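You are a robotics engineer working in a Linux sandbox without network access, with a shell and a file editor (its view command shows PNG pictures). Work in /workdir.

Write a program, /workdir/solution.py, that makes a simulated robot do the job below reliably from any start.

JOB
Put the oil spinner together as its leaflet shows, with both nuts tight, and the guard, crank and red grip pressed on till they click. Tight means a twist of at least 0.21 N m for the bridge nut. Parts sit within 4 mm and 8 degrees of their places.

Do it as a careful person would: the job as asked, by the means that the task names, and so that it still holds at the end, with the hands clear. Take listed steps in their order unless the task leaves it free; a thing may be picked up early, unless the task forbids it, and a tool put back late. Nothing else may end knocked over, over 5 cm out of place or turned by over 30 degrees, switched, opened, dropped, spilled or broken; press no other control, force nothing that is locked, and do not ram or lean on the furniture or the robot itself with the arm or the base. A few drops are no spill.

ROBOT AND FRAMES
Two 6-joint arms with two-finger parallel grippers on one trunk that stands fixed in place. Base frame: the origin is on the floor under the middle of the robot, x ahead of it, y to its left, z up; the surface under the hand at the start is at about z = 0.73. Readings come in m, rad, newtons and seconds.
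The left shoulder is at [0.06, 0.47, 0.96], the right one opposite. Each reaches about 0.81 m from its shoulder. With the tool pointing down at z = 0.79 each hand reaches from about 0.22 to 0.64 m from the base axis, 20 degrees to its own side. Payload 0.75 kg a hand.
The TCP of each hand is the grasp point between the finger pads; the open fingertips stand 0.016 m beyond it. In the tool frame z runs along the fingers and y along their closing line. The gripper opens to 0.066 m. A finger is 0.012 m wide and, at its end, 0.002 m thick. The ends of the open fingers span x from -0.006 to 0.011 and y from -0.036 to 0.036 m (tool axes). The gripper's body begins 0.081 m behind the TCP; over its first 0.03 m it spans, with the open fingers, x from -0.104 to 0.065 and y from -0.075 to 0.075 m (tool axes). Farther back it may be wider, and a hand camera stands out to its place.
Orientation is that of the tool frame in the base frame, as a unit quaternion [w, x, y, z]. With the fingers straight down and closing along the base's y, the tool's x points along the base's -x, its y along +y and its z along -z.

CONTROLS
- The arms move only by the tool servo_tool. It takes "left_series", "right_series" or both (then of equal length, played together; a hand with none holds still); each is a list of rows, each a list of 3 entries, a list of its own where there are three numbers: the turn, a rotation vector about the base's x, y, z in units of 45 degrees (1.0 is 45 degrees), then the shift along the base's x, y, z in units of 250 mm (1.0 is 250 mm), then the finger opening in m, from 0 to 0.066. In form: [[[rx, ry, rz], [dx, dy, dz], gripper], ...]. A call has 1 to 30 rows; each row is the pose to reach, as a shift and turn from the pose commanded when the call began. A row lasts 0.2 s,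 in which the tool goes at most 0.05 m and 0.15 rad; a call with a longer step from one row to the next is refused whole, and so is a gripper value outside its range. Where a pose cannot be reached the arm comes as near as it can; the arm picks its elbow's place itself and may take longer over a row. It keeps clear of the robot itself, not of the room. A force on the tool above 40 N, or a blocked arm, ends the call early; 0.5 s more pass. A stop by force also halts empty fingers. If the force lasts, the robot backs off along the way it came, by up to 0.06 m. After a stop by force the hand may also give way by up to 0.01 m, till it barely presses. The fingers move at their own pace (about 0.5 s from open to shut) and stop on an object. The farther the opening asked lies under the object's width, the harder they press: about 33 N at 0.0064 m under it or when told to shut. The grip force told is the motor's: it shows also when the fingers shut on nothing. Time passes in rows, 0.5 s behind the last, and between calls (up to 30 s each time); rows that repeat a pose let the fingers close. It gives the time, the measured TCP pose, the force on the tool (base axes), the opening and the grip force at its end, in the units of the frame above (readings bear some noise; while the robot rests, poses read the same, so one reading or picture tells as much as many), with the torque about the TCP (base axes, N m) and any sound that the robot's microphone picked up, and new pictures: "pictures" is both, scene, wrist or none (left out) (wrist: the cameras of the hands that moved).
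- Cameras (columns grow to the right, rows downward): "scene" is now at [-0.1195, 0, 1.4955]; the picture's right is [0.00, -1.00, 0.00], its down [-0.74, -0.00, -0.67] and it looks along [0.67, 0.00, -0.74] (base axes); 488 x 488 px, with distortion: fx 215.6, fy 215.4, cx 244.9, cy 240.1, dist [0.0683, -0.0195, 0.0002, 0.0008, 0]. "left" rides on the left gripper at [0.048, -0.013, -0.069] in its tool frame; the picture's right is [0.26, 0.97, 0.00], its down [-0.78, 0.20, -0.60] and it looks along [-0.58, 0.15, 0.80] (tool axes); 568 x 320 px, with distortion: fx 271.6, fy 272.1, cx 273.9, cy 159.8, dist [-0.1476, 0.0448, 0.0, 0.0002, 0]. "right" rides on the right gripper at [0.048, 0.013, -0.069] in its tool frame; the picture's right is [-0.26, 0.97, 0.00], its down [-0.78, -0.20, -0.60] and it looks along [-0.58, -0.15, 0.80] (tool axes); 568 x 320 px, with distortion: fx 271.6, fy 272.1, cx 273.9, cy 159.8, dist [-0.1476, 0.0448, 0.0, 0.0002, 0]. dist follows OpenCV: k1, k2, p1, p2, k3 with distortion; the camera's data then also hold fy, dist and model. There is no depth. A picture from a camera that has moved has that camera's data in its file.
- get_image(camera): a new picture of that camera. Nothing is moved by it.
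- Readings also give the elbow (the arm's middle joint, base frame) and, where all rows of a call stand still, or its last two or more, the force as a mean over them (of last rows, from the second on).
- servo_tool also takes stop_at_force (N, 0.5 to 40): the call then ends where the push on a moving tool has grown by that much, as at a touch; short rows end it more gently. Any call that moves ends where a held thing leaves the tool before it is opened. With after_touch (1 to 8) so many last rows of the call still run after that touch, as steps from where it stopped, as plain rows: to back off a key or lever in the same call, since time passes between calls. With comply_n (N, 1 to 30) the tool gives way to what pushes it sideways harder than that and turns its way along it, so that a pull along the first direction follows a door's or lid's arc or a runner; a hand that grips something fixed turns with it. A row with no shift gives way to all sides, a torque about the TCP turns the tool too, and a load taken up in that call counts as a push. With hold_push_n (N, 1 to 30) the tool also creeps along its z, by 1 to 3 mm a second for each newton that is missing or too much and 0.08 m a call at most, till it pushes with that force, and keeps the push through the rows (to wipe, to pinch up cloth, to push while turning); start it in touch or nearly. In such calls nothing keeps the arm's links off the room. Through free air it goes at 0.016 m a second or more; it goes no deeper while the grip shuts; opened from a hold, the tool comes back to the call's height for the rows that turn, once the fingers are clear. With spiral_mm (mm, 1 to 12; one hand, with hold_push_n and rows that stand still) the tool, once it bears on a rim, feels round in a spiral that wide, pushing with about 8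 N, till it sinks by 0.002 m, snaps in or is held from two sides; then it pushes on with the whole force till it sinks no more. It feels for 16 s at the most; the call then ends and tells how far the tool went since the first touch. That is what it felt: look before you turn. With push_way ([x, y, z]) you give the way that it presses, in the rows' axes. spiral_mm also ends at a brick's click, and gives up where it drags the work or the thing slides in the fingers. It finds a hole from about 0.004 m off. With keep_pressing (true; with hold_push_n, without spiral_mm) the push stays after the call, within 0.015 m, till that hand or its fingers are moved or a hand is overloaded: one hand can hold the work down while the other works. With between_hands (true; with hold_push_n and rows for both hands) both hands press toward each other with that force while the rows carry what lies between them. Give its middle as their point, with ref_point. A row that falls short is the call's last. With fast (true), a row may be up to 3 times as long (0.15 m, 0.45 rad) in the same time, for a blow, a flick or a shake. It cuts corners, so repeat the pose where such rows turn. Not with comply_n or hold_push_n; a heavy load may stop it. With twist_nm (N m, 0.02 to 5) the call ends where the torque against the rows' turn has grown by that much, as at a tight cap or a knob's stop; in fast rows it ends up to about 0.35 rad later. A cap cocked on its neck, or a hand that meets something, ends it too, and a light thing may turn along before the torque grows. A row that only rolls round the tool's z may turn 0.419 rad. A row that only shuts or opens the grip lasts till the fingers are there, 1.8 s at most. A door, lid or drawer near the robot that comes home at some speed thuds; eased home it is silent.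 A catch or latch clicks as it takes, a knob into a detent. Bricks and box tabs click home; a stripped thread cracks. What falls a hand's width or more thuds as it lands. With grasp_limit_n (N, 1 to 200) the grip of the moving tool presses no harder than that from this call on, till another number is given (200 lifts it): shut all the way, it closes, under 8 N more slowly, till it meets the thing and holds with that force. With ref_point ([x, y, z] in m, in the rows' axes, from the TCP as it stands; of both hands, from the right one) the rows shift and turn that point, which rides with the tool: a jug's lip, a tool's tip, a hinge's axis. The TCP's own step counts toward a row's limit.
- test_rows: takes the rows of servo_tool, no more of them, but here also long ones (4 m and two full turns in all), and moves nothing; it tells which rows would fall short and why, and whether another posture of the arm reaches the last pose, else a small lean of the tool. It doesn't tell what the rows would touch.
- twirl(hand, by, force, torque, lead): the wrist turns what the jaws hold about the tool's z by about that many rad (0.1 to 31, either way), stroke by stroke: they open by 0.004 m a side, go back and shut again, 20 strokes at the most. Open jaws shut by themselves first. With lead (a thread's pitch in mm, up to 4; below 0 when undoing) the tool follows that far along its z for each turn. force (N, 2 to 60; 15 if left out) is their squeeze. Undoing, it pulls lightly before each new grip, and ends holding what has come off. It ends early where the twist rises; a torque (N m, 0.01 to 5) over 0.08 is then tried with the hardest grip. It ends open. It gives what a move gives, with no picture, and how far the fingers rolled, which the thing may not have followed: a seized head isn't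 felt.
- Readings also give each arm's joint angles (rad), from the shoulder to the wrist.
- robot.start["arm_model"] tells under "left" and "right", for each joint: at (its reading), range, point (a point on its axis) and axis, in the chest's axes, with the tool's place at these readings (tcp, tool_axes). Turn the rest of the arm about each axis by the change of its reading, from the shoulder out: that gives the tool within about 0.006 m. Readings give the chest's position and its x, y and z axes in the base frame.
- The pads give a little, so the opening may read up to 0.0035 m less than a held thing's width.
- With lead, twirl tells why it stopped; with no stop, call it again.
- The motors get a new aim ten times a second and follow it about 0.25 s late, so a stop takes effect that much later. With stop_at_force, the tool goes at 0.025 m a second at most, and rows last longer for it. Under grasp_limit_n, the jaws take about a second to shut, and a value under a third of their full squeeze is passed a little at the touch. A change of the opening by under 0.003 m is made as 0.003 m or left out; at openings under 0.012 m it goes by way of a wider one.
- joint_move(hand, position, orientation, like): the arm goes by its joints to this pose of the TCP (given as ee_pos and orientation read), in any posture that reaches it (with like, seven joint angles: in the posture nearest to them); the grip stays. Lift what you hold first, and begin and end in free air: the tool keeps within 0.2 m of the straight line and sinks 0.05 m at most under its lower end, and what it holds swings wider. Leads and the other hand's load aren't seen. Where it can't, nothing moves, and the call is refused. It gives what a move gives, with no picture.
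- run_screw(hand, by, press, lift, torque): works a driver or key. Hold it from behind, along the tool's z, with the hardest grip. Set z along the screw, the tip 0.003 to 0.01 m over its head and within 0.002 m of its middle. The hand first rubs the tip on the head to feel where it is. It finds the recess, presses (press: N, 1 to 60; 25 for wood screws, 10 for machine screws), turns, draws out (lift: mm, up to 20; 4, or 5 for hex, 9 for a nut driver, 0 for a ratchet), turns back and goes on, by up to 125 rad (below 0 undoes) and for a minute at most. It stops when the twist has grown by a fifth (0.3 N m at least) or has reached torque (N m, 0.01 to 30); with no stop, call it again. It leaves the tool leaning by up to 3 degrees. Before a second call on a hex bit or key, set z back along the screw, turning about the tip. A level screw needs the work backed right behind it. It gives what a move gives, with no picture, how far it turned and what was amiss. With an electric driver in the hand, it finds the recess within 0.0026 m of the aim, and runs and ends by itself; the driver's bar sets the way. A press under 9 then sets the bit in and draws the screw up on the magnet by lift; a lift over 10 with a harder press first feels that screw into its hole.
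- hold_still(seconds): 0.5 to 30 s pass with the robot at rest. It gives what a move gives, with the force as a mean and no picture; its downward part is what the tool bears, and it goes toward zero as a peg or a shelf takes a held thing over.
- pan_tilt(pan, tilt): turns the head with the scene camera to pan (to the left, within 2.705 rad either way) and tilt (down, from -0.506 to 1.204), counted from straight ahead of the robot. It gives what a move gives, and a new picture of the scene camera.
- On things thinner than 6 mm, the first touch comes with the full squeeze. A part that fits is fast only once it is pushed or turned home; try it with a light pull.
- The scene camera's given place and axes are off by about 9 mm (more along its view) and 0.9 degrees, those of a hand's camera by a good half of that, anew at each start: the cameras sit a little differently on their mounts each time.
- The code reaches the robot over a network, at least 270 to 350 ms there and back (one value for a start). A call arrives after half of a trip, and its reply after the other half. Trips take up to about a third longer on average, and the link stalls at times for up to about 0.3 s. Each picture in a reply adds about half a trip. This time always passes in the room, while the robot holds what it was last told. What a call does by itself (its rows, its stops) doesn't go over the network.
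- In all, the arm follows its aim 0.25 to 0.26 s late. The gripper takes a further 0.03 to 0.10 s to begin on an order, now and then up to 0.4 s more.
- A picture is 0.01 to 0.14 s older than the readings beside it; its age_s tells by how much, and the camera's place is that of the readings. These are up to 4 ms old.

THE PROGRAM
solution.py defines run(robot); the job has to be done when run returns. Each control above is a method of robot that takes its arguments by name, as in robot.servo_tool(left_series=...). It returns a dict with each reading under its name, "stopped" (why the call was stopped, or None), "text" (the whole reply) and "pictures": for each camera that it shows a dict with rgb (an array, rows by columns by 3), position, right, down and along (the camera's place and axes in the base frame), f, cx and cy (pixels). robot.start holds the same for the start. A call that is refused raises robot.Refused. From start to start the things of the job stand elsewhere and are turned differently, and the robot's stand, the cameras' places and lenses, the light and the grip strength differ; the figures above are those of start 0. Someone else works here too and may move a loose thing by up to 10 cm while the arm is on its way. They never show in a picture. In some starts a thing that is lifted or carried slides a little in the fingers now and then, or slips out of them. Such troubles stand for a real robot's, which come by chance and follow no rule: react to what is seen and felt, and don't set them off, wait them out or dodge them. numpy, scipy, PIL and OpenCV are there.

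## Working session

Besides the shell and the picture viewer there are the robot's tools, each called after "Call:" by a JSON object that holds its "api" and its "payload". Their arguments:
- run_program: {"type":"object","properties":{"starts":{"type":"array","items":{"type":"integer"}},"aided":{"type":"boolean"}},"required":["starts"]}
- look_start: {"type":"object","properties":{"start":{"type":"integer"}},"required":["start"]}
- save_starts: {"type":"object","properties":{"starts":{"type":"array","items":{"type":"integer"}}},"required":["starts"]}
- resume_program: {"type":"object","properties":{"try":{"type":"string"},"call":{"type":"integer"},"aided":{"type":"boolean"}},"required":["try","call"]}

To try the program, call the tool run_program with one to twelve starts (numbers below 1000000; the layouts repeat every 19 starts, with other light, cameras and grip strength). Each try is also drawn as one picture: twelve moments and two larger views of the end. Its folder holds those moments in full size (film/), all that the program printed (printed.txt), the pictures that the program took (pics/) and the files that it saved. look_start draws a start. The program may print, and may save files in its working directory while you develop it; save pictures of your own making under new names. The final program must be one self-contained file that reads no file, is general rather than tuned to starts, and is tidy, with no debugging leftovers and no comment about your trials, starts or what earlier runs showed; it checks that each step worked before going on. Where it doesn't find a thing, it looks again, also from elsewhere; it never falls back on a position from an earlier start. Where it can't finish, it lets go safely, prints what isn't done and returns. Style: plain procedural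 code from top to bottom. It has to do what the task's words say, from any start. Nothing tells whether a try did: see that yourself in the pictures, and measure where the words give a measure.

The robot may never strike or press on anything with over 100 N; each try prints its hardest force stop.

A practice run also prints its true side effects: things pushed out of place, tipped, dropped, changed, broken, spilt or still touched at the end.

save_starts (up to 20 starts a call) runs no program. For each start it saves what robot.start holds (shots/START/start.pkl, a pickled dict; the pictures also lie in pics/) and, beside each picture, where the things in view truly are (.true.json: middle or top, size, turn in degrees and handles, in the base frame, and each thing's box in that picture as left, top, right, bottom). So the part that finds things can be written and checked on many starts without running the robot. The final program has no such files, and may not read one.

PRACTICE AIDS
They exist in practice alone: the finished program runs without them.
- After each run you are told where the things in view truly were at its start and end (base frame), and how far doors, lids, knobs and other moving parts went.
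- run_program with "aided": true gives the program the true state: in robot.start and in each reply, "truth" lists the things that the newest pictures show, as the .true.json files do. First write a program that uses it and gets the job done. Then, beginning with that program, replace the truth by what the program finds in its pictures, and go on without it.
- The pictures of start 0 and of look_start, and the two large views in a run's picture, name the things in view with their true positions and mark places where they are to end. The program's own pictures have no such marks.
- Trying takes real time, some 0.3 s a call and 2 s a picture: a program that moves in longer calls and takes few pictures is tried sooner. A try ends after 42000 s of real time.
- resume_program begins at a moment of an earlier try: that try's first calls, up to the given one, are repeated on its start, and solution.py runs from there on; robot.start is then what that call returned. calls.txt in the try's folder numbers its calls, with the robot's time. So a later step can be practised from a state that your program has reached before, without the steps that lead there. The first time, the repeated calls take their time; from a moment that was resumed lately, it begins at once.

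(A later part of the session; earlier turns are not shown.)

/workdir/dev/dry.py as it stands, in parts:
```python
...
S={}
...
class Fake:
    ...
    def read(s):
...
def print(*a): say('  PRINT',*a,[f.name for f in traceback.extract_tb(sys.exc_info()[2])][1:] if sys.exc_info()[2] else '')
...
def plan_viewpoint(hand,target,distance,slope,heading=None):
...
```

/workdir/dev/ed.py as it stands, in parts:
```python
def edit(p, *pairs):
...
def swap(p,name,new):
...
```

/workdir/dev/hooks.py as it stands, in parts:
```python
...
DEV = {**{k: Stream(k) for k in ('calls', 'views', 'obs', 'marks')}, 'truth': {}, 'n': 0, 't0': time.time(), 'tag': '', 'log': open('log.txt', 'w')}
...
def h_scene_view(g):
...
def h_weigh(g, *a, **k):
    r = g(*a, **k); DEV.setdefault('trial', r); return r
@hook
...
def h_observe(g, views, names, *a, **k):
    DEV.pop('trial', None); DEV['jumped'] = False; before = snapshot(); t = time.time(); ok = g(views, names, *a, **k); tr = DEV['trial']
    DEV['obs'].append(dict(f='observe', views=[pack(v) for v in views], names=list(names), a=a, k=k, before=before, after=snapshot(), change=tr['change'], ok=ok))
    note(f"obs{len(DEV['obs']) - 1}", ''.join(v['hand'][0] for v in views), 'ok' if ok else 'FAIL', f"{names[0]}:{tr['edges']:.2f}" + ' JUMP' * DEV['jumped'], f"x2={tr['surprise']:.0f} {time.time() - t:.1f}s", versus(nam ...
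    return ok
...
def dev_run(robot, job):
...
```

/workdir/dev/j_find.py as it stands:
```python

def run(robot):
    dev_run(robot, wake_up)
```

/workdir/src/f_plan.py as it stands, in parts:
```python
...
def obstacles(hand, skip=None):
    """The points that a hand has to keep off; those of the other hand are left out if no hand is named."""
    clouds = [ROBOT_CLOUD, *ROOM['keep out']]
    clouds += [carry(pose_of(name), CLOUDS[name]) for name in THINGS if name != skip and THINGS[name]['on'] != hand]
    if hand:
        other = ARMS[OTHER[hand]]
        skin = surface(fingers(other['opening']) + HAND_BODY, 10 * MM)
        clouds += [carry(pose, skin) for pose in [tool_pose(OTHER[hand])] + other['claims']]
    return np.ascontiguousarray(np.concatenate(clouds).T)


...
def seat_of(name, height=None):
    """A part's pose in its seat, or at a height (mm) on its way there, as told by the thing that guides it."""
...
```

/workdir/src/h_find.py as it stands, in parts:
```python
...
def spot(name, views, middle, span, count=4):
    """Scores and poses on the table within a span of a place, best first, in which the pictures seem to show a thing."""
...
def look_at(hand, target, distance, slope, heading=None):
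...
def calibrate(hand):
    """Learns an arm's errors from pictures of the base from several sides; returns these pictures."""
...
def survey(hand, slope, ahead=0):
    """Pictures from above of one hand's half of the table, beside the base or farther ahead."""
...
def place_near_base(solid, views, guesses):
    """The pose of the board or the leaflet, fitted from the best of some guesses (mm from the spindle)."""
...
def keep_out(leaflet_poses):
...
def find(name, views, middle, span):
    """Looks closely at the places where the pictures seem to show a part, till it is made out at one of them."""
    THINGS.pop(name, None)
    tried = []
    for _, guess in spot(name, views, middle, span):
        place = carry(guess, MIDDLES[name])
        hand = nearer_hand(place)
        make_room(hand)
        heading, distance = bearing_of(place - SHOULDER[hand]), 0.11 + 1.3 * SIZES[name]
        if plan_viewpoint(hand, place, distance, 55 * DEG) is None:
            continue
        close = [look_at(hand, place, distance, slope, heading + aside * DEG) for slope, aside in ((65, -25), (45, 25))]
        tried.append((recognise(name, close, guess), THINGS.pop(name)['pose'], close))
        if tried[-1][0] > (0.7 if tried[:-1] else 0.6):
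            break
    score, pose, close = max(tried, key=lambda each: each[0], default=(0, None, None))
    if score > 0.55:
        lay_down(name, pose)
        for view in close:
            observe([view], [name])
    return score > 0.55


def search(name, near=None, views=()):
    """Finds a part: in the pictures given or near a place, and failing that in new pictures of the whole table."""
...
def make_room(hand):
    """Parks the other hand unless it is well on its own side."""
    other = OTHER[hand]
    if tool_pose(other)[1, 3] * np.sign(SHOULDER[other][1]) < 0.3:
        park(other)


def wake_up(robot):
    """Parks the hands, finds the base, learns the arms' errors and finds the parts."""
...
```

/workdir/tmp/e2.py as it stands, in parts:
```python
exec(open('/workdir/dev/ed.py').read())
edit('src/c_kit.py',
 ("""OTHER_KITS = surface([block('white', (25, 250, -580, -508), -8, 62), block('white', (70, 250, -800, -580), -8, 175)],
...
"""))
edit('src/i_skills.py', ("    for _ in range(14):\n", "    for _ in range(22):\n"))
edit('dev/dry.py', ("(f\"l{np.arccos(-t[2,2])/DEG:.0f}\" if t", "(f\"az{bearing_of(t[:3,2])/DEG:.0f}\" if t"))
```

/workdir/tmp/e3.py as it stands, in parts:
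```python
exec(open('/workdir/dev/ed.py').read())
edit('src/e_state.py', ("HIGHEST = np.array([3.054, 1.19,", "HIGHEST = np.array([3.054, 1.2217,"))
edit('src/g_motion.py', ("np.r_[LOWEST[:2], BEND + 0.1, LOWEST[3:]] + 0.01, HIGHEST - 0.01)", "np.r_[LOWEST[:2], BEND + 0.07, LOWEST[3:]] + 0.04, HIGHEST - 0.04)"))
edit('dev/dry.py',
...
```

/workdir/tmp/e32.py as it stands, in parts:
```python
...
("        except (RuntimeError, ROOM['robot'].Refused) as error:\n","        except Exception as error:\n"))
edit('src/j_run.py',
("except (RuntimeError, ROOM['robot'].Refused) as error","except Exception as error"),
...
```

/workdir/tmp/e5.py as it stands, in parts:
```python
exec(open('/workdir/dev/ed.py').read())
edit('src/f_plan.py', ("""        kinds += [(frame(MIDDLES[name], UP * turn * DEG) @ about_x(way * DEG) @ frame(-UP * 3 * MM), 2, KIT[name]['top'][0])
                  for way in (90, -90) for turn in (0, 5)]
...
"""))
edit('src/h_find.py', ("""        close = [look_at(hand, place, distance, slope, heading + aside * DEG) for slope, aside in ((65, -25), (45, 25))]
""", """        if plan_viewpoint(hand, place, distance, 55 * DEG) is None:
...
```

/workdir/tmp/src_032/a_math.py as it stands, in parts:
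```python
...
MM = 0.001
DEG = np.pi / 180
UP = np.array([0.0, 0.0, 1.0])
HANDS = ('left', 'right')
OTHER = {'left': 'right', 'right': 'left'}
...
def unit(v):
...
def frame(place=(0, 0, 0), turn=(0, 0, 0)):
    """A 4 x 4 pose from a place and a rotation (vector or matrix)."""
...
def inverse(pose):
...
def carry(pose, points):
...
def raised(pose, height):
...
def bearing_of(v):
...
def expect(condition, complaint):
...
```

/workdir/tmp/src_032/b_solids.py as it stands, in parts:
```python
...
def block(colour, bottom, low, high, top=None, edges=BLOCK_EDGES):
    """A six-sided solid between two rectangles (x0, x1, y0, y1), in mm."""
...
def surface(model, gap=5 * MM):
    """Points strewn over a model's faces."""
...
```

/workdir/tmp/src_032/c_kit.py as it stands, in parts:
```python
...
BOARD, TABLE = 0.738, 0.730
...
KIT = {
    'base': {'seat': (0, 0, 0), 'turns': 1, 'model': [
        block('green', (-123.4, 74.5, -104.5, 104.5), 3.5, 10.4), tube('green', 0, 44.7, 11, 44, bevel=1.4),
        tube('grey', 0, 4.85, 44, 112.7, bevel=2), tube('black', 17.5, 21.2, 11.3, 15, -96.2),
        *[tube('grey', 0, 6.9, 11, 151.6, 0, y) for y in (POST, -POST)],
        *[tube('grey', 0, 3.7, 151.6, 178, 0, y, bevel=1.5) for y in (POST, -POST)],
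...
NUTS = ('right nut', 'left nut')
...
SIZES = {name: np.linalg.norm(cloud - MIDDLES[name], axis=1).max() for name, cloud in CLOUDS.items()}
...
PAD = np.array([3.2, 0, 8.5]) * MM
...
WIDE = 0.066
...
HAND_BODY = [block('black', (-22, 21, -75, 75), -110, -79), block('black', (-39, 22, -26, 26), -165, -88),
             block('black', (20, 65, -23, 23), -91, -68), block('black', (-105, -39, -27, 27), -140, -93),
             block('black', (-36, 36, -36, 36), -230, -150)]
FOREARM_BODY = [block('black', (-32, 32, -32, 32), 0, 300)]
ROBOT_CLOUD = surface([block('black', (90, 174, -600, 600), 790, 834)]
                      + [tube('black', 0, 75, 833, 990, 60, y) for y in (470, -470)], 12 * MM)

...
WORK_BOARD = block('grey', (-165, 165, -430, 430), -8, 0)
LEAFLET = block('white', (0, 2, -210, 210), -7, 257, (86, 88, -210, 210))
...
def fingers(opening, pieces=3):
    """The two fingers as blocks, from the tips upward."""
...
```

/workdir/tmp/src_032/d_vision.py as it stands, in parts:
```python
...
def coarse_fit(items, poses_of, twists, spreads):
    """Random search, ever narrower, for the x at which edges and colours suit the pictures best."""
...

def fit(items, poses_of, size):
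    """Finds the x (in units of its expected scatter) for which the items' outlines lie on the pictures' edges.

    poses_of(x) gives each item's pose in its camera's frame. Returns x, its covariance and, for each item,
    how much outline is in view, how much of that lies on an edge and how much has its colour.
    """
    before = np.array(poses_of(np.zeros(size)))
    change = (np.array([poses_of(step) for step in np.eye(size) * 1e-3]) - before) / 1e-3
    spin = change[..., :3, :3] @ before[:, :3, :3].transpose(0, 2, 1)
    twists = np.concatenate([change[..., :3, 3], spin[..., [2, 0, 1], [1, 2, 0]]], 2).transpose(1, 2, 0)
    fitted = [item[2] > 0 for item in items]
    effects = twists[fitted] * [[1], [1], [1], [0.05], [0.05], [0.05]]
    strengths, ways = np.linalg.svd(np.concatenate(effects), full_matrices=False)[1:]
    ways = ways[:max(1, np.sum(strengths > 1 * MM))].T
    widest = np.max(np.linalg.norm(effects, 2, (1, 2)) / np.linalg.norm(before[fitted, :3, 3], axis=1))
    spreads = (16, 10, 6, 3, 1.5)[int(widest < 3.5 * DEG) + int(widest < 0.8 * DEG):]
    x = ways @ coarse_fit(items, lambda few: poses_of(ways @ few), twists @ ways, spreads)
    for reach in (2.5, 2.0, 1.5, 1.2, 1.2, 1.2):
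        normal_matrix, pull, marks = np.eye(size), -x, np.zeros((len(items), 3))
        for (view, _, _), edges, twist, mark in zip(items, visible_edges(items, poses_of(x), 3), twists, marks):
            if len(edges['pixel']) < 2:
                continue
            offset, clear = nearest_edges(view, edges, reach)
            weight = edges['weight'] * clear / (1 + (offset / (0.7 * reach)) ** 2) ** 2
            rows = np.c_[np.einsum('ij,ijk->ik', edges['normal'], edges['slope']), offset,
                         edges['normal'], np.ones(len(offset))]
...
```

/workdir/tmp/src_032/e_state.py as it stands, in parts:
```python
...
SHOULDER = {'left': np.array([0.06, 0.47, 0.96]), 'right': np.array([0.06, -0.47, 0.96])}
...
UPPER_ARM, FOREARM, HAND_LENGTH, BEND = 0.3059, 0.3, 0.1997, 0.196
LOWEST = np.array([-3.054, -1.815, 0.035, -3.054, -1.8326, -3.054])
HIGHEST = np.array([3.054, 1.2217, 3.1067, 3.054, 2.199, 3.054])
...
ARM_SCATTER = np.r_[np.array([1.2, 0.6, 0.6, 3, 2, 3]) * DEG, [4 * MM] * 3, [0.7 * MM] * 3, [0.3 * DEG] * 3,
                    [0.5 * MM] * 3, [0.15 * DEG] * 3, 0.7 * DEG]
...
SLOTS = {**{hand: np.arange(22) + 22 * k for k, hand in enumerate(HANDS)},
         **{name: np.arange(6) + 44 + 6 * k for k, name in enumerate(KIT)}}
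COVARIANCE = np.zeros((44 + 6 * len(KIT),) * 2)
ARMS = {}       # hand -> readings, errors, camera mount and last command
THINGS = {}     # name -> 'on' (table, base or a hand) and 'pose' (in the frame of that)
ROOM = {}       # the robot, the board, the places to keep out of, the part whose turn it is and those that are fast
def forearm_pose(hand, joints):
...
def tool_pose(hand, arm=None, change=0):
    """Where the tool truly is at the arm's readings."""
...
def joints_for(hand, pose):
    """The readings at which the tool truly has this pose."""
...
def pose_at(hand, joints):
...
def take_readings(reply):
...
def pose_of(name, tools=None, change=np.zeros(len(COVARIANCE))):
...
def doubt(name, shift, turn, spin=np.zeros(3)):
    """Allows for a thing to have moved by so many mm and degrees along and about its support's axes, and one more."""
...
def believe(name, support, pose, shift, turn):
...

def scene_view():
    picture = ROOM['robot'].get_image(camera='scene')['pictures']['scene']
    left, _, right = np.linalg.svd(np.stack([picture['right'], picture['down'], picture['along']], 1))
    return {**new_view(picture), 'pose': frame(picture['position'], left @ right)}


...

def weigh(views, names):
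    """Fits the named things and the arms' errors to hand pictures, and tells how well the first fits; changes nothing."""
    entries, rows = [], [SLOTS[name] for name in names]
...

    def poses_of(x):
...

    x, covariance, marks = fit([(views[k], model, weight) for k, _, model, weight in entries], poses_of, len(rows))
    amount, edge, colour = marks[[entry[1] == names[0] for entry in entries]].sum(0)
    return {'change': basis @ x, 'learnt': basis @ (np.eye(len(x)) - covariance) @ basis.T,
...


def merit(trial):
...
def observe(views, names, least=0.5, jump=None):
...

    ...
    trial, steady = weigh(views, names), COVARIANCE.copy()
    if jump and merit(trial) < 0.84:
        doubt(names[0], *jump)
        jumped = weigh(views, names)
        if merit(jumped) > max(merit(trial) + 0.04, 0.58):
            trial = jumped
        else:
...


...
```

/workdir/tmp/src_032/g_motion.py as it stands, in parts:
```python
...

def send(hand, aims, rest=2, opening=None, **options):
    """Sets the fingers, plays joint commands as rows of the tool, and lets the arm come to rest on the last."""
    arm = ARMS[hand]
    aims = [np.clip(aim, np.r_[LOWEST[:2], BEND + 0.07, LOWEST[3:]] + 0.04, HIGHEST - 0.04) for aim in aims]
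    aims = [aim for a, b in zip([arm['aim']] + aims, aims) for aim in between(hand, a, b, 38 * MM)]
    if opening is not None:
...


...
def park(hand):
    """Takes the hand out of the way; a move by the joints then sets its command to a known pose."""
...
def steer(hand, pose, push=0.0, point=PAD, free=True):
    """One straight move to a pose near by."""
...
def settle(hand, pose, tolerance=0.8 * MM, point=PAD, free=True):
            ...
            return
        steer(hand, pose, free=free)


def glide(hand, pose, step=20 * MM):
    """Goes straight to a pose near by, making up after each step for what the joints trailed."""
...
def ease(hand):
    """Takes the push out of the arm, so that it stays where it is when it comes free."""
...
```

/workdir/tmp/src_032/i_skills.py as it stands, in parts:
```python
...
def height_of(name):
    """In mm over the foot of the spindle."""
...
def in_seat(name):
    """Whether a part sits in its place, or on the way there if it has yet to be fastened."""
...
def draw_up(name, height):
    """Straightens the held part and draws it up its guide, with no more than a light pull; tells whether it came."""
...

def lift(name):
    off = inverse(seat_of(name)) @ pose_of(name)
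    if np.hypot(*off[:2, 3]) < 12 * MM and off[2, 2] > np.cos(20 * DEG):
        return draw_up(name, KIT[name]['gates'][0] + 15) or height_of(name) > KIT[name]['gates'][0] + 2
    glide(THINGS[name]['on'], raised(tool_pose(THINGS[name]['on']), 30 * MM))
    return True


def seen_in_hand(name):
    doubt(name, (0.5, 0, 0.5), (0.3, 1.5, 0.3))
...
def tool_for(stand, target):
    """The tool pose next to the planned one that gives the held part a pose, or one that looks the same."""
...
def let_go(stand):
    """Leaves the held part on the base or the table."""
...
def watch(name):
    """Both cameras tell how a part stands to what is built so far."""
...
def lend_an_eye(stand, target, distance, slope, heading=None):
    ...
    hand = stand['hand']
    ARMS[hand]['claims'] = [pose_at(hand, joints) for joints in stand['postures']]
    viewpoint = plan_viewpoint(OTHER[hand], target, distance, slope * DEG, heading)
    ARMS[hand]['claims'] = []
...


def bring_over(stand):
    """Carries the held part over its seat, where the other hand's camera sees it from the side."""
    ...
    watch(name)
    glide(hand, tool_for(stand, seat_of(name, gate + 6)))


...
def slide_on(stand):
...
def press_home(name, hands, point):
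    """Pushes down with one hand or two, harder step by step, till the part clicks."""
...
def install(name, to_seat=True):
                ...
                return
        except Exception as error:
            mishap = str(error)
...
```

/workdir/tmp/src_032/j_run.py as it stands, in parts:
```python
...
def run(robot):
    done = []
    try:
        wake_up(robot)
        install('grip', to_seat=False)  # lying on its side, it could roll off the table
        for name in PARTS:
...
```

```bash
cd /workdir && cat > tmp/e33.py <<'P'
exec(open('/workdir/dev/ed.py').read())
edit('src/d_vision.py',
 ('def fit(items, poses_of, size):', 'def fit(items, poses_of, size, roaming=True):'),
 ('''    poses_of(x) gives each item's pose in its camera's frame. Returns x, its covariance and, for each item,
    how much outline is in view, how much of that lies on an edge and how much has its colour.
''','''    poses_of(x) gives each item's pose in its camera's frame. Unless roaming, only the nearest edges count.
    Returns x, its covariance and, for each item, how much outline is in view, how much of that lies on an edge
    and how much has its colour.
'''),
 ('''    x = ways @ coarse_fit(items, lambda few: poses_of(ways @ few), twists @ ways, spreads)
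''','''    x = ways @ coarse_fit(items, lambda few: poses_of(ways @ few), twists @ ways, spreads if roaming else ())
'''))
edit('src/e_state.py',
 ('def weigh(views, names):','def weigh(views, names, roaming=True):'),
 ('''    x, covariance, marks = fit([(views[k], model, weight) for k, _, model, weight in entries], poses_of, len(rows))
''','''    items = [(views[k], model, weight) for k, _, model, weight in entries]
    x, covariance, marks = fit(items, poses_of, len(rows), roaming)
'''),
 ('''    if jump and merit(trial) < 0.84:
        doubt(names[0], *jump)
        jumped = weigh(views, names)
        if merit(jumped) > max(merit(trial) + 0.04, 0.58):
''','''    if THINGS[names[0]]['on'] in HANDS and merit(trial) < 0.84:
        trial = max(trial, weigh(views, names, roaming=False), key=merit)
    if jump and merit(trial) < 0.84:
        doubt(names[0], *jump)
        jumped = weigh(views, names)
        if merit(jumped) > max(merit(trial) + (0.04 if views[1:] else 0.06), 0.58):
'''),
 ('''def scene_view():
    picture = ROOM['robot'].get_image(camera='scene')['pictures']['scene']
''','''def scene_view(pan, tilt):
    picture = ROOM['robot'].pan_tilt(pan=pan, tilt=tilt)['pictures']['scene']
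'''))
edit('src/c_kit.py',
 ('''FOREARM_BODY = [block('black', (-32, 32, -32, 32), 0, 300)]
''','''FOREARM_BODY = [block('black', (-32, 32, -32, 32), 0, 300)]
FOREARM_CLOUD = surface(FOREARM_BODY, 15 * MM)
'''))
edit('src/f_plan.py',
 ('those of the other hand are left out','those of the other arm are left out'),
 ('''        other = ARMS[OTHER[hand]]
        skin = surface(fingers(other['opening']) + HAND_BODY, 10 * MM)
        clouds += [carry(pose, skin) for pose in [tool_pose(OTHER[hand])] + other['claims']]
''','''        other = OTHER[hand]
        skin = surface(fingers(ARMS[other]['opening']) + HAND_BODY, 10 * MM)
        for joints in [ARMS[other]['joints'], *ARMS[other]['claims']]:
            clouds += [carry(pose_at(other, joints), skin), carry(forearm_pose(other, joints), FOREARM_CLOUD)]
'''))
edit('src/g_motion.py',
 ('''def send(hand,''','''def within_limits(joints):
    return np.clip(joints, np.r_[LOWEST[:2], BEND + 0.07, LOWEST[3:]] + 0.04, HIGHEST - 0.04)


def reachable(hand, pose):
    """The pose itself, once it is sure that the arm can take it."""
    lack = (pose_at(hand, within_limits(joints_for(hand, pose))) - pose) * (0.1, 0.1, 0.1, 1)
    expect(np.abs(lack).max() < 4 * MM, f'the {hand} arm does not reach so far')
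    return pose


def send(hand,'''),
 ('''    aims = [np.clip(aim, np.r_[LOWEST[:2], BEND + 0.07, LOWEST[3:]] + 0.04, HIGHEST - 0.04) for aim in aims]
''','''    aims = [within_limits(aim) for aim in aims]
'''),
 ('''        steer(hand, pose, free=free)
''','''        steer(hand, reachable(hand, pose), free=free)
'''))
edit('src/i_skills.py',
 ('''    ARMS[hand]['claims'] = [pose_at(hand, joints) for joints in stand['postures']]
''','''    ARMS[hand]['claims'] = stand['postures']
'''),
 ('''    glide(hand, tool_for(stand, seat_of(name, gate + 6)))
''','''    glide(hand, reachable(hand, tool_for(stand, seat_of(name, gate + 6))))
'''))
swap('src/i_skills.py','lift','''def lift(name):
    """Raises the held part off the table, or over whatever may hold it back at the base; tells whether it came."""
    hand, off, gate = THINGS[name]['on'], inverse(seat_of(name)) @ pose_of(name), KIT[name]['gates'][0]
    if np.hypot(*off[:2, 3]) < 12 * MM and off[2, 2] > np.cos(20 * DEG):
        return draw_up(name, gate + 15) or height_of(name) > gate + 2
    rise = gate + 15 - height_of(name) if np.hypot(*off[:2, 3]) < 45 * MM else 0
    glide(hand, raised(tool_pose(hand), max(rise, 30) * MM))
    return True
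''')
swap('src/i_skills.py','put_on','''def square_crank(hand):
    """Swings the crank back by the grip that the hand holds, as it may have turned while that went on."""
    believe('crank', 'base', inverse(pose_of('base')) @ seat_of('crank'), 0.7, (0.5, 0.5, 3))
    ease(hand)
    aside = pose_of('base')[:3, 1]
    shift = aside * (aside @ (seat_of('grip') - pose_of('grip'))[:3, 3])
    settle(hand, frame(shift) @ tool_pose(hand), 1.2 * MM, free=False)


def put_on(stand):
    name, hand = stand['name'], stand['hand']
    bring_over(stand)
    slide_on(stand)
    if name in ('crank', 'grip'):
        press_home(name, [hand], PAD)
    if name == 'grip' and name in ROOM['fast']:
        square_crank(hand)
    let_go(stand)
    doubt('base', (2, 2, 0), (0, 0, 1))
    watch(name)
    expect(in_seat(name), f'the {name} is not in its place')
''')
swap('src/h_find.py','wake_up','''def start_afresh():
    """Forgets all that was learnt of the arms and the room."""
    THINGS.clear()
    COVARIANCE[:] = 0
    ROOM.update({'keep out': [], 'board': np.eye(4), 'headroom': 0.14, 'part': None, 'fast': set()})
    for hand in HANDS:
        side = np.sign(SHOULDER[hand][1])
        ahead = unit(np.array([-0.578, side * 0.153, 0.8015]))
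        right = unit(np.cross(ahead, UP))
        mount = frame((0.0478, -side * 0.0127, -0.0695), np.stack([right, np.cross(ahead, right), ahead], 1))
        ARMS[hand] = {'errors': np.zeros(22), 'mount': mount, 'grip': WIDE, 'width': np.inf, 'seen at': np.zeros(6),
                      'claims': [], 'troubles': [], 'at work': None}
        COVARIANCE[SLOTS[hand], SLOTS[hand]] = ARM_SCATTER ** 2
    take_readings(ROOM['robot'].start)
    for hand in HANDS:
        park(hand)


def find_base():
    """Finds the base with the head's camera and learns the arms' errors from it; returns pictures of the table."""
    for pan, tilt in ((0, 0.84), (0.3, 0.95), (-0.3, 0.7)):
        start_afresh()
        try:
            guesses = spot('base', [scene_view(pan, tilt)], np.array([0.5, 0]), (0.25, 0.35))
            expect(guesses, 'the head camera does not show it')
            believe('base', 'table', raised(guesses[0][1], BOARD - guesses[0][1][2, 3]), (20, 20, 0.1), (0.05, 0.05, 6))
            views = []
            for hand in HANDS:
                make_room(hand)
                views += calibrate(hand)
                keep_out([pose_of('base') @ frame((125 * MM, y * MM, 0)) for y in (-70, 70)])
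                views += survey(hand, 65)
            return views
        except RuntimeError as error:
            print(f'base: {error}; looking again')
            for hand in HANDS:
                park(hand)
    raise RuntimeError('the base is not to be seen')


def find_kit():
    """Finds the base, the board, the leaflet and the parts, the tall ones first."""
    views = find_base()
    ROOM['board'] = place_near_base(WORK_BOARD, views, [(-75, 0)])
    keep_out([place_near_base(LEAFLET, views, [(133, y) for y in range(-90, 91, 30)])])
    for name in ('lid', 'basket', 'bridge', 'guard', 'pan'):
        search(name, views=views)
    ROOM['headroom'] = 0
    for name in ('cup', 'bearing', 'bush', 'crank', 'grip') + NUTS:
        search(name, views=views)
''')
edit('src/j_run.py',('''    done = []
    try:
        wake_up(robot)
''','''    ROOM['robot'], done = robot, []
    try:
        find_kit()
'''))
P
python tmp/e33.py && grep -n "wake_up\|scene_view" -r dev/*.py | cut -c1-170; cat dev/dry.py
```

```text
dev/dry.py:44:def scene_view(): return {}
dev/hooks.py:63:def h_scene_view(g):
dev/j_a.py:3:    wake_up(robot)
dev/j_bear.py:39:    wake_up(robot)
dev/j_find.py:3:    dev_run(robot, wake_up)
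# kinematic dry run of run() on layouts: catches planning failures
exec(open('/workdir/dev/load.py').read())
import resource, traceback
np.set_printoptions(precision=0,suppress=True,linewidth=200)
S={}
def layout_poses(s):
    tr=layout_truth(s); out={}; by=tr['base']['centre'][1]
    for n,t in tr.items():
        if n=='grip' or t['tilt']>100: out[n]=true_pose(n,t)
        elif t['tilt']>5:
            R=about_x(-np.sign(t['centre'][1]-by)*t['tilt']*DEG); out[n]=frame(np.array(t['centre'])-carry(R,MIDDLES[n]))@R
        else:
            out[n]=resting(n,t['centre'],frame(turn=true_pose(n,t)[:3,:3]),BOARD if t['foot_top_z'][0]>.734 else TABLE)
    out['base'][2,3]=BOARD
    return out
class Fake:
    class Refused(Exception): pass
    def __init__(s):
        s.cmd={h:frame((0.34,SHOULDER[h][1]*.4,1.06),(0,np.pi,0)) for h in HANDS}; s.open={h:WIDE for h in HANDS}; s.t=0; s.n=0; s.start=s.read()
    def read(s):
        r={'stopped':None,'text':''}; s.n+=1; s.t+=0.35
        for h in HANDS:
            q=backward(h,s.cmd[h]); q=q-sag(h,q-sag(h,q)); p=forward(h,q); x,y,z,w=Rotation.from_matrix(p[:3,:3]).as_quat()
            r.update({h+'_joint angles':np.insert(q,2,0),h+'_orientation':[w,x,y,z],h+'_ee_pos':p[:3,3],h+'_opening':s.open[h],h+'_ft_force':[0,0,0],h+'_wrist_torque':[0,0,0]})
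        return r
    def servo_tool(s,**k):
        for h in HANDS:
            if h+'_series' in k:
                c=s.cmd[h]; last=c
                for turn,shift,g in k[h+'_series']:
                    p=nudged(c,np.array(shift)*.25,np.array(turn)*45*DEG)
                    if np.linalg.norm(p[:3,3]-last[:3,3])>.05 or np.linalg.norm(rotvec(p@inverse(last)))>.15: say('  REFUSED',np.linalg.norm(p[:3,3]-last[:3,3]),np.linalg.norm(rotvec(p@inverse(last))))
                    last=p; s.t+=.2
                s.cmd[h]=p; s.t+=.5
                s.open[h]=max(g,ARMS[h]['at work'].get('width',0)) if ARMS[h]['at work'] else g
        return s.read()
    def joint_move(s,hand,position,orientation,like):
        s.cmd[hand]=PARKED[hand]; s.t+=1; return s.read()
FRICTION[:]=0
def say(*a): _print(*a,flush=True)
_print=print
def print(*a): say('  PRINT',*a,[f.name for f in traceback.extract_tb(sys.exc_info()[2])][1:] if sys.exc_info()[2] else '')
def hand_view(hand): ROOM['robot'].t+=.6; return {'hand':hand}
def scene_view(): return {}
def fit_mount(hand,views):
    if S['seed']: ARMS[hand]['errors']=ARM_SCATTER*S['rng'].standard_normal(22)
def observe(views,names,*a):
    n=names[0]
    if n in ROOM['fast'] and THINGS[n]['on']=='base': THINGS[n]['pose'][2,3]=KIT[n]['seat'][2]*MM
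    return True
def spot(name,*a): return [(0.9,S['true'][name])]
def recognise(name,views,guess):
    g=S['rng'].standard_normal(6)*bool(S['seed']); lay_down(name,nudged(guess,g[:3]*.5*MM,g[3:]*2*DEG,carry(guess,MIDDLES[name]))); return .9
_st=swing_to
def swing_to(st,sw,last,push=0,**k):
    _st(st,sw,last,push,**k); return .4*(push>0 and height_of(st['name'])<163.65)
def observe_turn(*a): pass
def place_near_base(solid,views,guesses):
    if solid is WORK_BOARD: return pose_of('base')@frame((-.075,0,0))
    t=[t for t in json.load(open(f"/workdir/shots/{S['s']}/pics/000_scene.true.json"))['things'] if t['name']=='spinner leaflet']
    if not t: return pose_of('base')@frame((.125,0,0))
    t=t[0]
    return frame((t['centre'][0]-.0925,t['centre'][1],BOARD),UP*(t['yaw']+90)*DEG)
def press_home(name,hands,point):
    if point is not PAD: ROOM['fast'].add(name)
def weigh(views,names): return {'edges':1}
def desc(st):
    T=st['tool']; q=st['postures'][0]
    gp=hand_gaps(st['hand'],q,fingers(st['opening'])+HAND_BODY,obstacles(None,st['name']))
    return f"[az{bearing_of(T[:3,2])/DEG:.0f} t{np.arccos(min(1,-T[2,2]))/DEG:.0f} b{st['postures'][:,2].min()-BEND:.2f} g{gp[0]/MM:.0f}/{gp[1]/MM:.0f}]"
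_pm=plan_move
def plan_move(name,*a):
    t=time.time(); a,b=_pm(name,*a); h=carry(inverse(a['pose'])@a['tool'],PAD)/MM
    tilt=max(np.arccos(min(1,-x['tool'][2,2]))/DEG for x in (a,b))
    if V or not b['seat'] or tilt>52 and b['seat']: say(f"  {name} {time.time()-t:.0f}s {a['hand'][0].upper()} h{np.hypot(*h[:2]):.0f},{h[2]:.0f}",desc(a),desc(b),'seat' if b['seat'] else f"via{b['pose'][2,2]:.0f} {b['pose'][:2,3]/MM}")
    return a,b
_ps=plan_swing
def plan_swing(st):
    r=_ps(st); S['k']=0; S['sw'].append((len(r)-1)*7.5); return r
_pv=plan_viewpoint
def plan_viewpoint(hand,target,distance,slope,heading=None):
    q=_pv(hand,target,distance,slope,heading); who=[f.name for f in traceback.extract_stack()[-4:-1] if f.name not in('look_at','<listcomp>')][-1]
    if q is None: say('  NOVIEW',who,hand,target/MM)
    else:
        eye=(pose_at(hand,q)@ARMS[hand]['mount'])[:3,3]; d=np.linalg.norm(eye-target)
        if d>1.8*distance and who not in('survey',) or heading==0: say(f'  far view {who} {holding(OTHER[hand]) or ""} {hand} {d:.2f}/{distance:.2f} slope {np.arcsin((eye-target)[2]/d)/DEG:.0f}/{slope/DEG:.0f} az {bearing_of(target-eye)/DEG:.0f}')
    return q
_rp=rim_pose
def rim_pose(hand):
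    t=_rp(hand); S['sw'].append(f"x{carry(t,FINGER_EDGE)[0]/MM:.0f}l{np.arccos(-t[2,2])/DEG:.0f}"); return t
def inspect(name,views):
    if name=='bearing': THINGS[name]['pose'][2,3]=KIT[name]['seat'][2]*MM
    return True
_pt=plan_touch
def plan_touch(name,hand,*a):
    c,t=_pt(name,hand,*a)
    if name!='guard': S['sw'].append(f"{name[0]}{hand[0]}{c:.1f}"+(f"az{bearing_of(t[:3,2])/DEG:.0f}" if t is not None else ''))
    return c,t
V='-v' in sys.argv
if __name__=='__main__':
  for s in [int(a) for a in sys.argv[1:] if a[0]!='-']:
    THINGS.clear(); S['seed']=s//19; S['rng']=np.random.default_rng(s); S['s']=s%19; S['true']=layout_poses(s); S['sw']=[]; say('layout',s%19,s,S['true']['base'][:2,3]/MM); t=time.time(); r=Fake()
    for n in KIT:
        if n not in S['true']: say('  missing',n); S['true'][n]=resting(n,S['true']['base'][:2,3]+(-.1,-.33),np.eye(4))
    for a in sys.argv:
        if a.startswith('-t'):
            n,tilt=a[2:].replace('_',' ').split('='); S['true'][n]=resting(n,carry(S['true'][n],MIDDLES[n]),about_z(S['rng'].uniform(0,7))@about_y(float(tilt)*DEG))
    if '-g' in sys.argv: PARTS[:]=[]
    run(r)
    say(f"  swings {S['sw']} sim {r.t:.0f}s calls {r.n} cpu {time.time()-t:.0f}s mem {resource.getrusage(0).ru_maxrss//1000}")
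```

```bash
cd /workdir && cat > tmp/e34.py <<'P'
exec(open('/workdir/dev/ed.py').read())
edit('src/h_find.py',
 ('''        make_room(hand)
        heading, distance = bearing_of(place - SHOULDER[hand]), 0.11 + 1.3 * SIZES[name]
        if plan_viewpoint(hand, place, distance, 55 * DEG) is None:
            continue
        close = [look_at(hand, place, distance, slope, heading + aside * DEG) for slope, aside in ((65, -25), (45, 25))]
''','''        heading, distance = bearing_of(place - SHOULDER[hand]), 0.11 + 1.3 * SIZES[name]
        try:
            make_room(hand)
            close = [look_at(hand, place, distance, slope, heading + aside * DEG) for slope, aside in ((65, -25), (45, 25))]
        except Exception as error:
            print(f'{name}: {error}; looking elsewhere')
            continue
'''),
 ('        except RuntimeError as error:','        except Exception as error:'))
edit('dev/dry.py',('def scene_view(): return {}','def scene_view(*a): return {}'),('def weigh(views,names):','def weigh(views,names,**k):'),
 ("    if point is not PAD: ROOM['fast'].add(name)","    if point is not PAD or S['seed']%2: ROOM['fast'].add(name)"))
edit('dev/hooks.py',('''def h_scene_view(g):
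    v = g()''','''def h_scene_view(g, *a):
    v = g(*a)'''),
 ('''    r = g(*a, **k); DEV.setdefault('trial', r); return r''','''    r = g(*a, **k); r['stay'] = bool(k); DEV.setdefault('trial', r); return r'''),
 ("' JUMP' * DEV['jumped']","(' STAY' if tr['stay'] else ' JUMP') * DEV['jumped']"))
edit('dev/j_find.py',('dev_run(robot, wake_up)',"dev_run(robot, lambda r: (ROOM.update(robot=r), find_kit()))"))
P
python tmp/e34.py && cat dev/j_find.py && export OMP_NUM_THREADS=1 && (timeout 575 python dev/dry.py 19 20 21 22 23 24 25 26 27 28 > tmp/o1.txt 2>&1 & timeout 575 python dev/dry.py 29 30 31 32 33 34 35 36 37 > tmp/o2.txt 2>&1; wait); cat tmp/o1.txt tmp/o2.txt | grep -av "far view" | grep -av "^  grip.*via" | cut -c1-170
```

```text
def run(robot):
    dev_run(robot, lambda r: (ROOM.update(robot=r), find_kit()))
layout 0 19 [433.  20.]
  PRINT the spinner is put together 
  swings ['x-14l65', 'x-14l65', 180.0, 180.0, 'bl0.2az15', 'br0.3az-5'] sim 1566s calls 609 cpu 39s mem 142
layout 1 20 [483.  70.]
  left nut 4s R h0,11 [az90 t0 b1.98 g4/30] [az60 t0 b0.96 g4/24] via1 [298.   0.]
  PRINT the spinner is put together 
  swings ['x-23l65', 'x-14l65', 112.5, 180.0, 'bl0.3az15', 'br0.3az20'] sim 1625s calls 630 cpu 38s mem 180
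layout 2 21 [583.  20.]
  left nut 2s R h0,11 [az90 t0 b1.52 g4/30] [az40 t0 b1.08 g4/30] via1 [398. -80.]
  crank 5s R h0,13 [az90 t0 b1.26 g6/30] [az70 t0 b1.28 g6/30] via1 [ 508. -297.]
  grip 0s R h0,26 [az-30 t60 b1.29 g18/11] [az40 t60 b0.48 g14/23] seat
  PRINT the spinner is put together 
  swings ['x-23l65', 'x-27l65', 90.0, 112.5, 'bl0.3az-5', 'br0.4az15'] sim 1711s calls 659 cpu 51s mem 197
layout 3 22 [433. 120.]
  left nut 5s R h0,11 [az-137 t5 b1.90 g4/30] [az-130 t5 b1.00 g4/11] via1 [248.   0.]
  PRINT the spinner is put together 
  swings ['x-23l65', 'x-14l65', 165.0, 180.0, 'bl0.2az15', 'br0.6az20'] sim 1637s calls 644 cpu 40s mem 197
layout 4 23 [482. -30.]
  PRINT the spinner is put together 
  swings ['x-14l65', 'x-23l65', 180.0, 142.5, 'bl0.3az-5', 'br0.3az-15'] sim 1573s calls 612 cpu 41s mem 197
layout 5 24 [433. -30.]
  PRINT the spinner is put together 
  swings ['x-14l65', 'x-23l65', 180.0, 180.0, 'bl0.3az5', 'br0.2az-15'] sim 1542s calls 603 cpu 38s mem 197
layout 6 25 [533.  70.]
  left nut 3s R h0,11 [az35 t5 b1.82 g4/30] [az60 t5 b0.96 g4/30] via1 [348.   0.]
  PRINT the spinner is put together 
  swings ['x-23l65', 'x-14l65', 97.5, 180.0, 'bl0.3az15', 'br0.5az20'] sim 1665s calls 643 cpu 44s mem 197
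layout 7 26 [583. 120.]
  lid 0s R h0,21 [az33 t30 b0.77 g12/30] [az90 t30 b1.35 g12/30] via1 [448. -90.]
  left nut 2s R h0,11 [az50 t10 b1.63 g3/30] [az60 t10 b0.92 g3/30] via1 [398.   0.]
  crank 5s R h0,13 [az73 t0 b1.15 g6/30] [az120 t0 b0.96 g6/30] via1 [409. -59.]
  PRINT the spinner is put together 
  swings ['x-23l65', 'x-14l65', 60.0, 142.5, 'bl0.3az15', 'br12.9az55'] sim 1731s calls 676 cpu 37s mem 197
layout 8 27 [583.  20.]
  left nut 2s R h0,11 [az89 t0 b1.31 g4/30] [az50 t0 b1.03 g4/30] via1 [398. -80.]
  grip 0s R h0,26 [az130 t65 b1.38 g18/10] [az50 t65 b0.51 g14/15] seat
  PRINT the spinner is put together 
  swings ['x-27l65', 'x-23l65', 97.5, 97.5, 'bl0.3az-10', 'br0.5az20'] sim 1679s calls 636 cpu 44s mem 197
layout 9 28 [533.  70.]
  left nut 3s R h0,11 [az35 t5 b1.66 g4/26] [az60 t5 b1.01 g4/30] via1 [348.   0.]
  PRINT the spinner is put together 
  swings ['x-23l65', 'x-14l65', 97.5, 180.0, 'bl0.3az15', 'br0.5az20'] sim 1608s calls 615 cpu 36s mem 197
layout 10 29 [583.  20.]
  left nut 3s R h0,11 [az119 t0 b1.83 g4/30] [az40 t0 b1.13 g4/30] via1 [398. -80.]
  grip 0s L h0,26 [az-100 t55 b1.33 g18/19] [az-40 t55 b0.62 g14/28] seat
  PRINT the spinner is put together 
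  swings ['x-23l65', 'x-23l65', 105.0, 112.5, 'bl0.3az-10', 'br0.3az15'] sim 1648s calls 634 cpu 46s mem 180
layout 11 30 [483.  70.]
  left nut 4s R h0,11 [az88 t0 b2.03 g4/30] [az60 t0 b0.98 g4/30] via1 [298.   0.]
  grip 0s R h0,26 [az-60 t55 b1.40 g18/19] [az40 t55 b0.65 g14/28] seat
  PRINT the spinner is put together 
  swings ['x-14l65', 'x-14l65', 112.5, 180.0, 'bl0.3az15', 'br0.3az15'] sim 1589s calls 617 cpu 38s mem 185
layout 12 31 [583.  20.]
  left nut 3s R h0,11 [az84 t0 b1.46 g4/24] [az50 t0 b1.05 g4/30] via1 [398. -70.]
  grip 0s L h0,26 [az-10 t55 b1.27 g18/27] [az-50 t55 b0.61 g14/28] seat
  PRINT the spinner is put together 
  swings ['x-23l65', 'x-27l65', 97.5, 112.5, 'bl0.3az-5', 'br0.4az15'] sim 1611s calls 614 cpu 40s mem 186
layout 13 32 [583.  20.]
  left nut 3s R h0,11 [az50 t0 b1.84 g4/30] [az50 t0 b1.08 g4/30] via1 [398. -80.]
  bearing 23s L h0,11 [az-142 t40 b1.16 g2/19] [az-150 t40 b1.10 g8/30] via-0 [407. 165.]
  grip 0s L h0,26 [az-120 t55 b1.55 g18/27] [az-40 t55 b0.64 g14/28] seat
  PRINT the spinner is put together 
  swings ['x-23l65', 'x-27l65', 97.5, 112.5, 'bl0.3az-5', 'br0.5az15'] sim 1738s calls 661 cpu 69s mem 213
layout 14 33 [483.  70.]
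  left nut 4s R h0,11 [az93 t0 b1.64 g4/30] [az70 t0 b0.99 g4/22] via1 [298.   0.]
  PRINT the spinner is put together 
  swings ['x-23l65', 'x-14l65', 112.5, 180.0, 'bl0.3az15', 'br0.3az15'] sim 1623s calls 630 cpu 40s mem 213
layout 15 34 [533. -30.]
  bearing 22s L h0,11 [az-131 t40 b1.22 g2/19] [az-100 t41 b1.02 g4/17] via-0 [348. -70.]
  PRINT the spinner is put together 
  swings ['x-27l65', 'x-23l65', 142.5, 105.0, 'bl0.3az-15', 'br0.3az-5'] sim 1649s calls 619 cpu 57s mem 213
layout 16 35 [483.  20.]
  PRINT the spinner is put together 
  swings ['x-14l65', 'x-14l65', 157.5, 180.0, 'bl0.3az10', 'br0.3az-0'] sim 1562s calls 603 cpu 34s mem 213
layout 17 36 [533.  70.]
  left nut 3s R h0,11 [az29 t5 b1.49 g4/30] [az60 t5 b0.97 g4/30] via1 [348.   0.]
  PRINT the spinner is put together 
  swings ['x-23l65', 'x-14l65', 97.5, 180.0, 'bl0.3az15', 'br0.5az20'] sim 1603s calls 619 cpu 34s mem 213
layout 18 37 [582. -30.]
  bearing 21s L h0,11 [az-54 t40 b1.31 g2/19] [az-90 t40 b0.95 g8/24] via-0 [397. -70.]
  grip 0s R h0,26 [az-50 t55 b1.18 g18/19] [az30 t55 b0.67 g14/28] seat
  PRINT the spinner is put together 
  swings ['x-27l65', 'x-23l65', 112.5, 90.0, 'bl0.6az-15', 'br0.3az-0'] sim 1679s calls 634 cpu 74s mem 213
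```

```bash
cd /workdir && cp solution.py tmp/sol_032.py && cat > dev/j_head.py <<'P'

_run = run
def run(robot):
    global calibrate
    cal, count = calibrate, [int(abs(robot.start['left_ee_pos'][0]) * 10000) % 3]
    def calibrate(hand):
        if count[0] and hand == 'right':
            count[0] -= 1
            raise RuntimeError('forced for the test')
        return cal(hand)
    dev_run(robot, _run)
P
dev/mk.sh j_head
```

```text
(no output)
```

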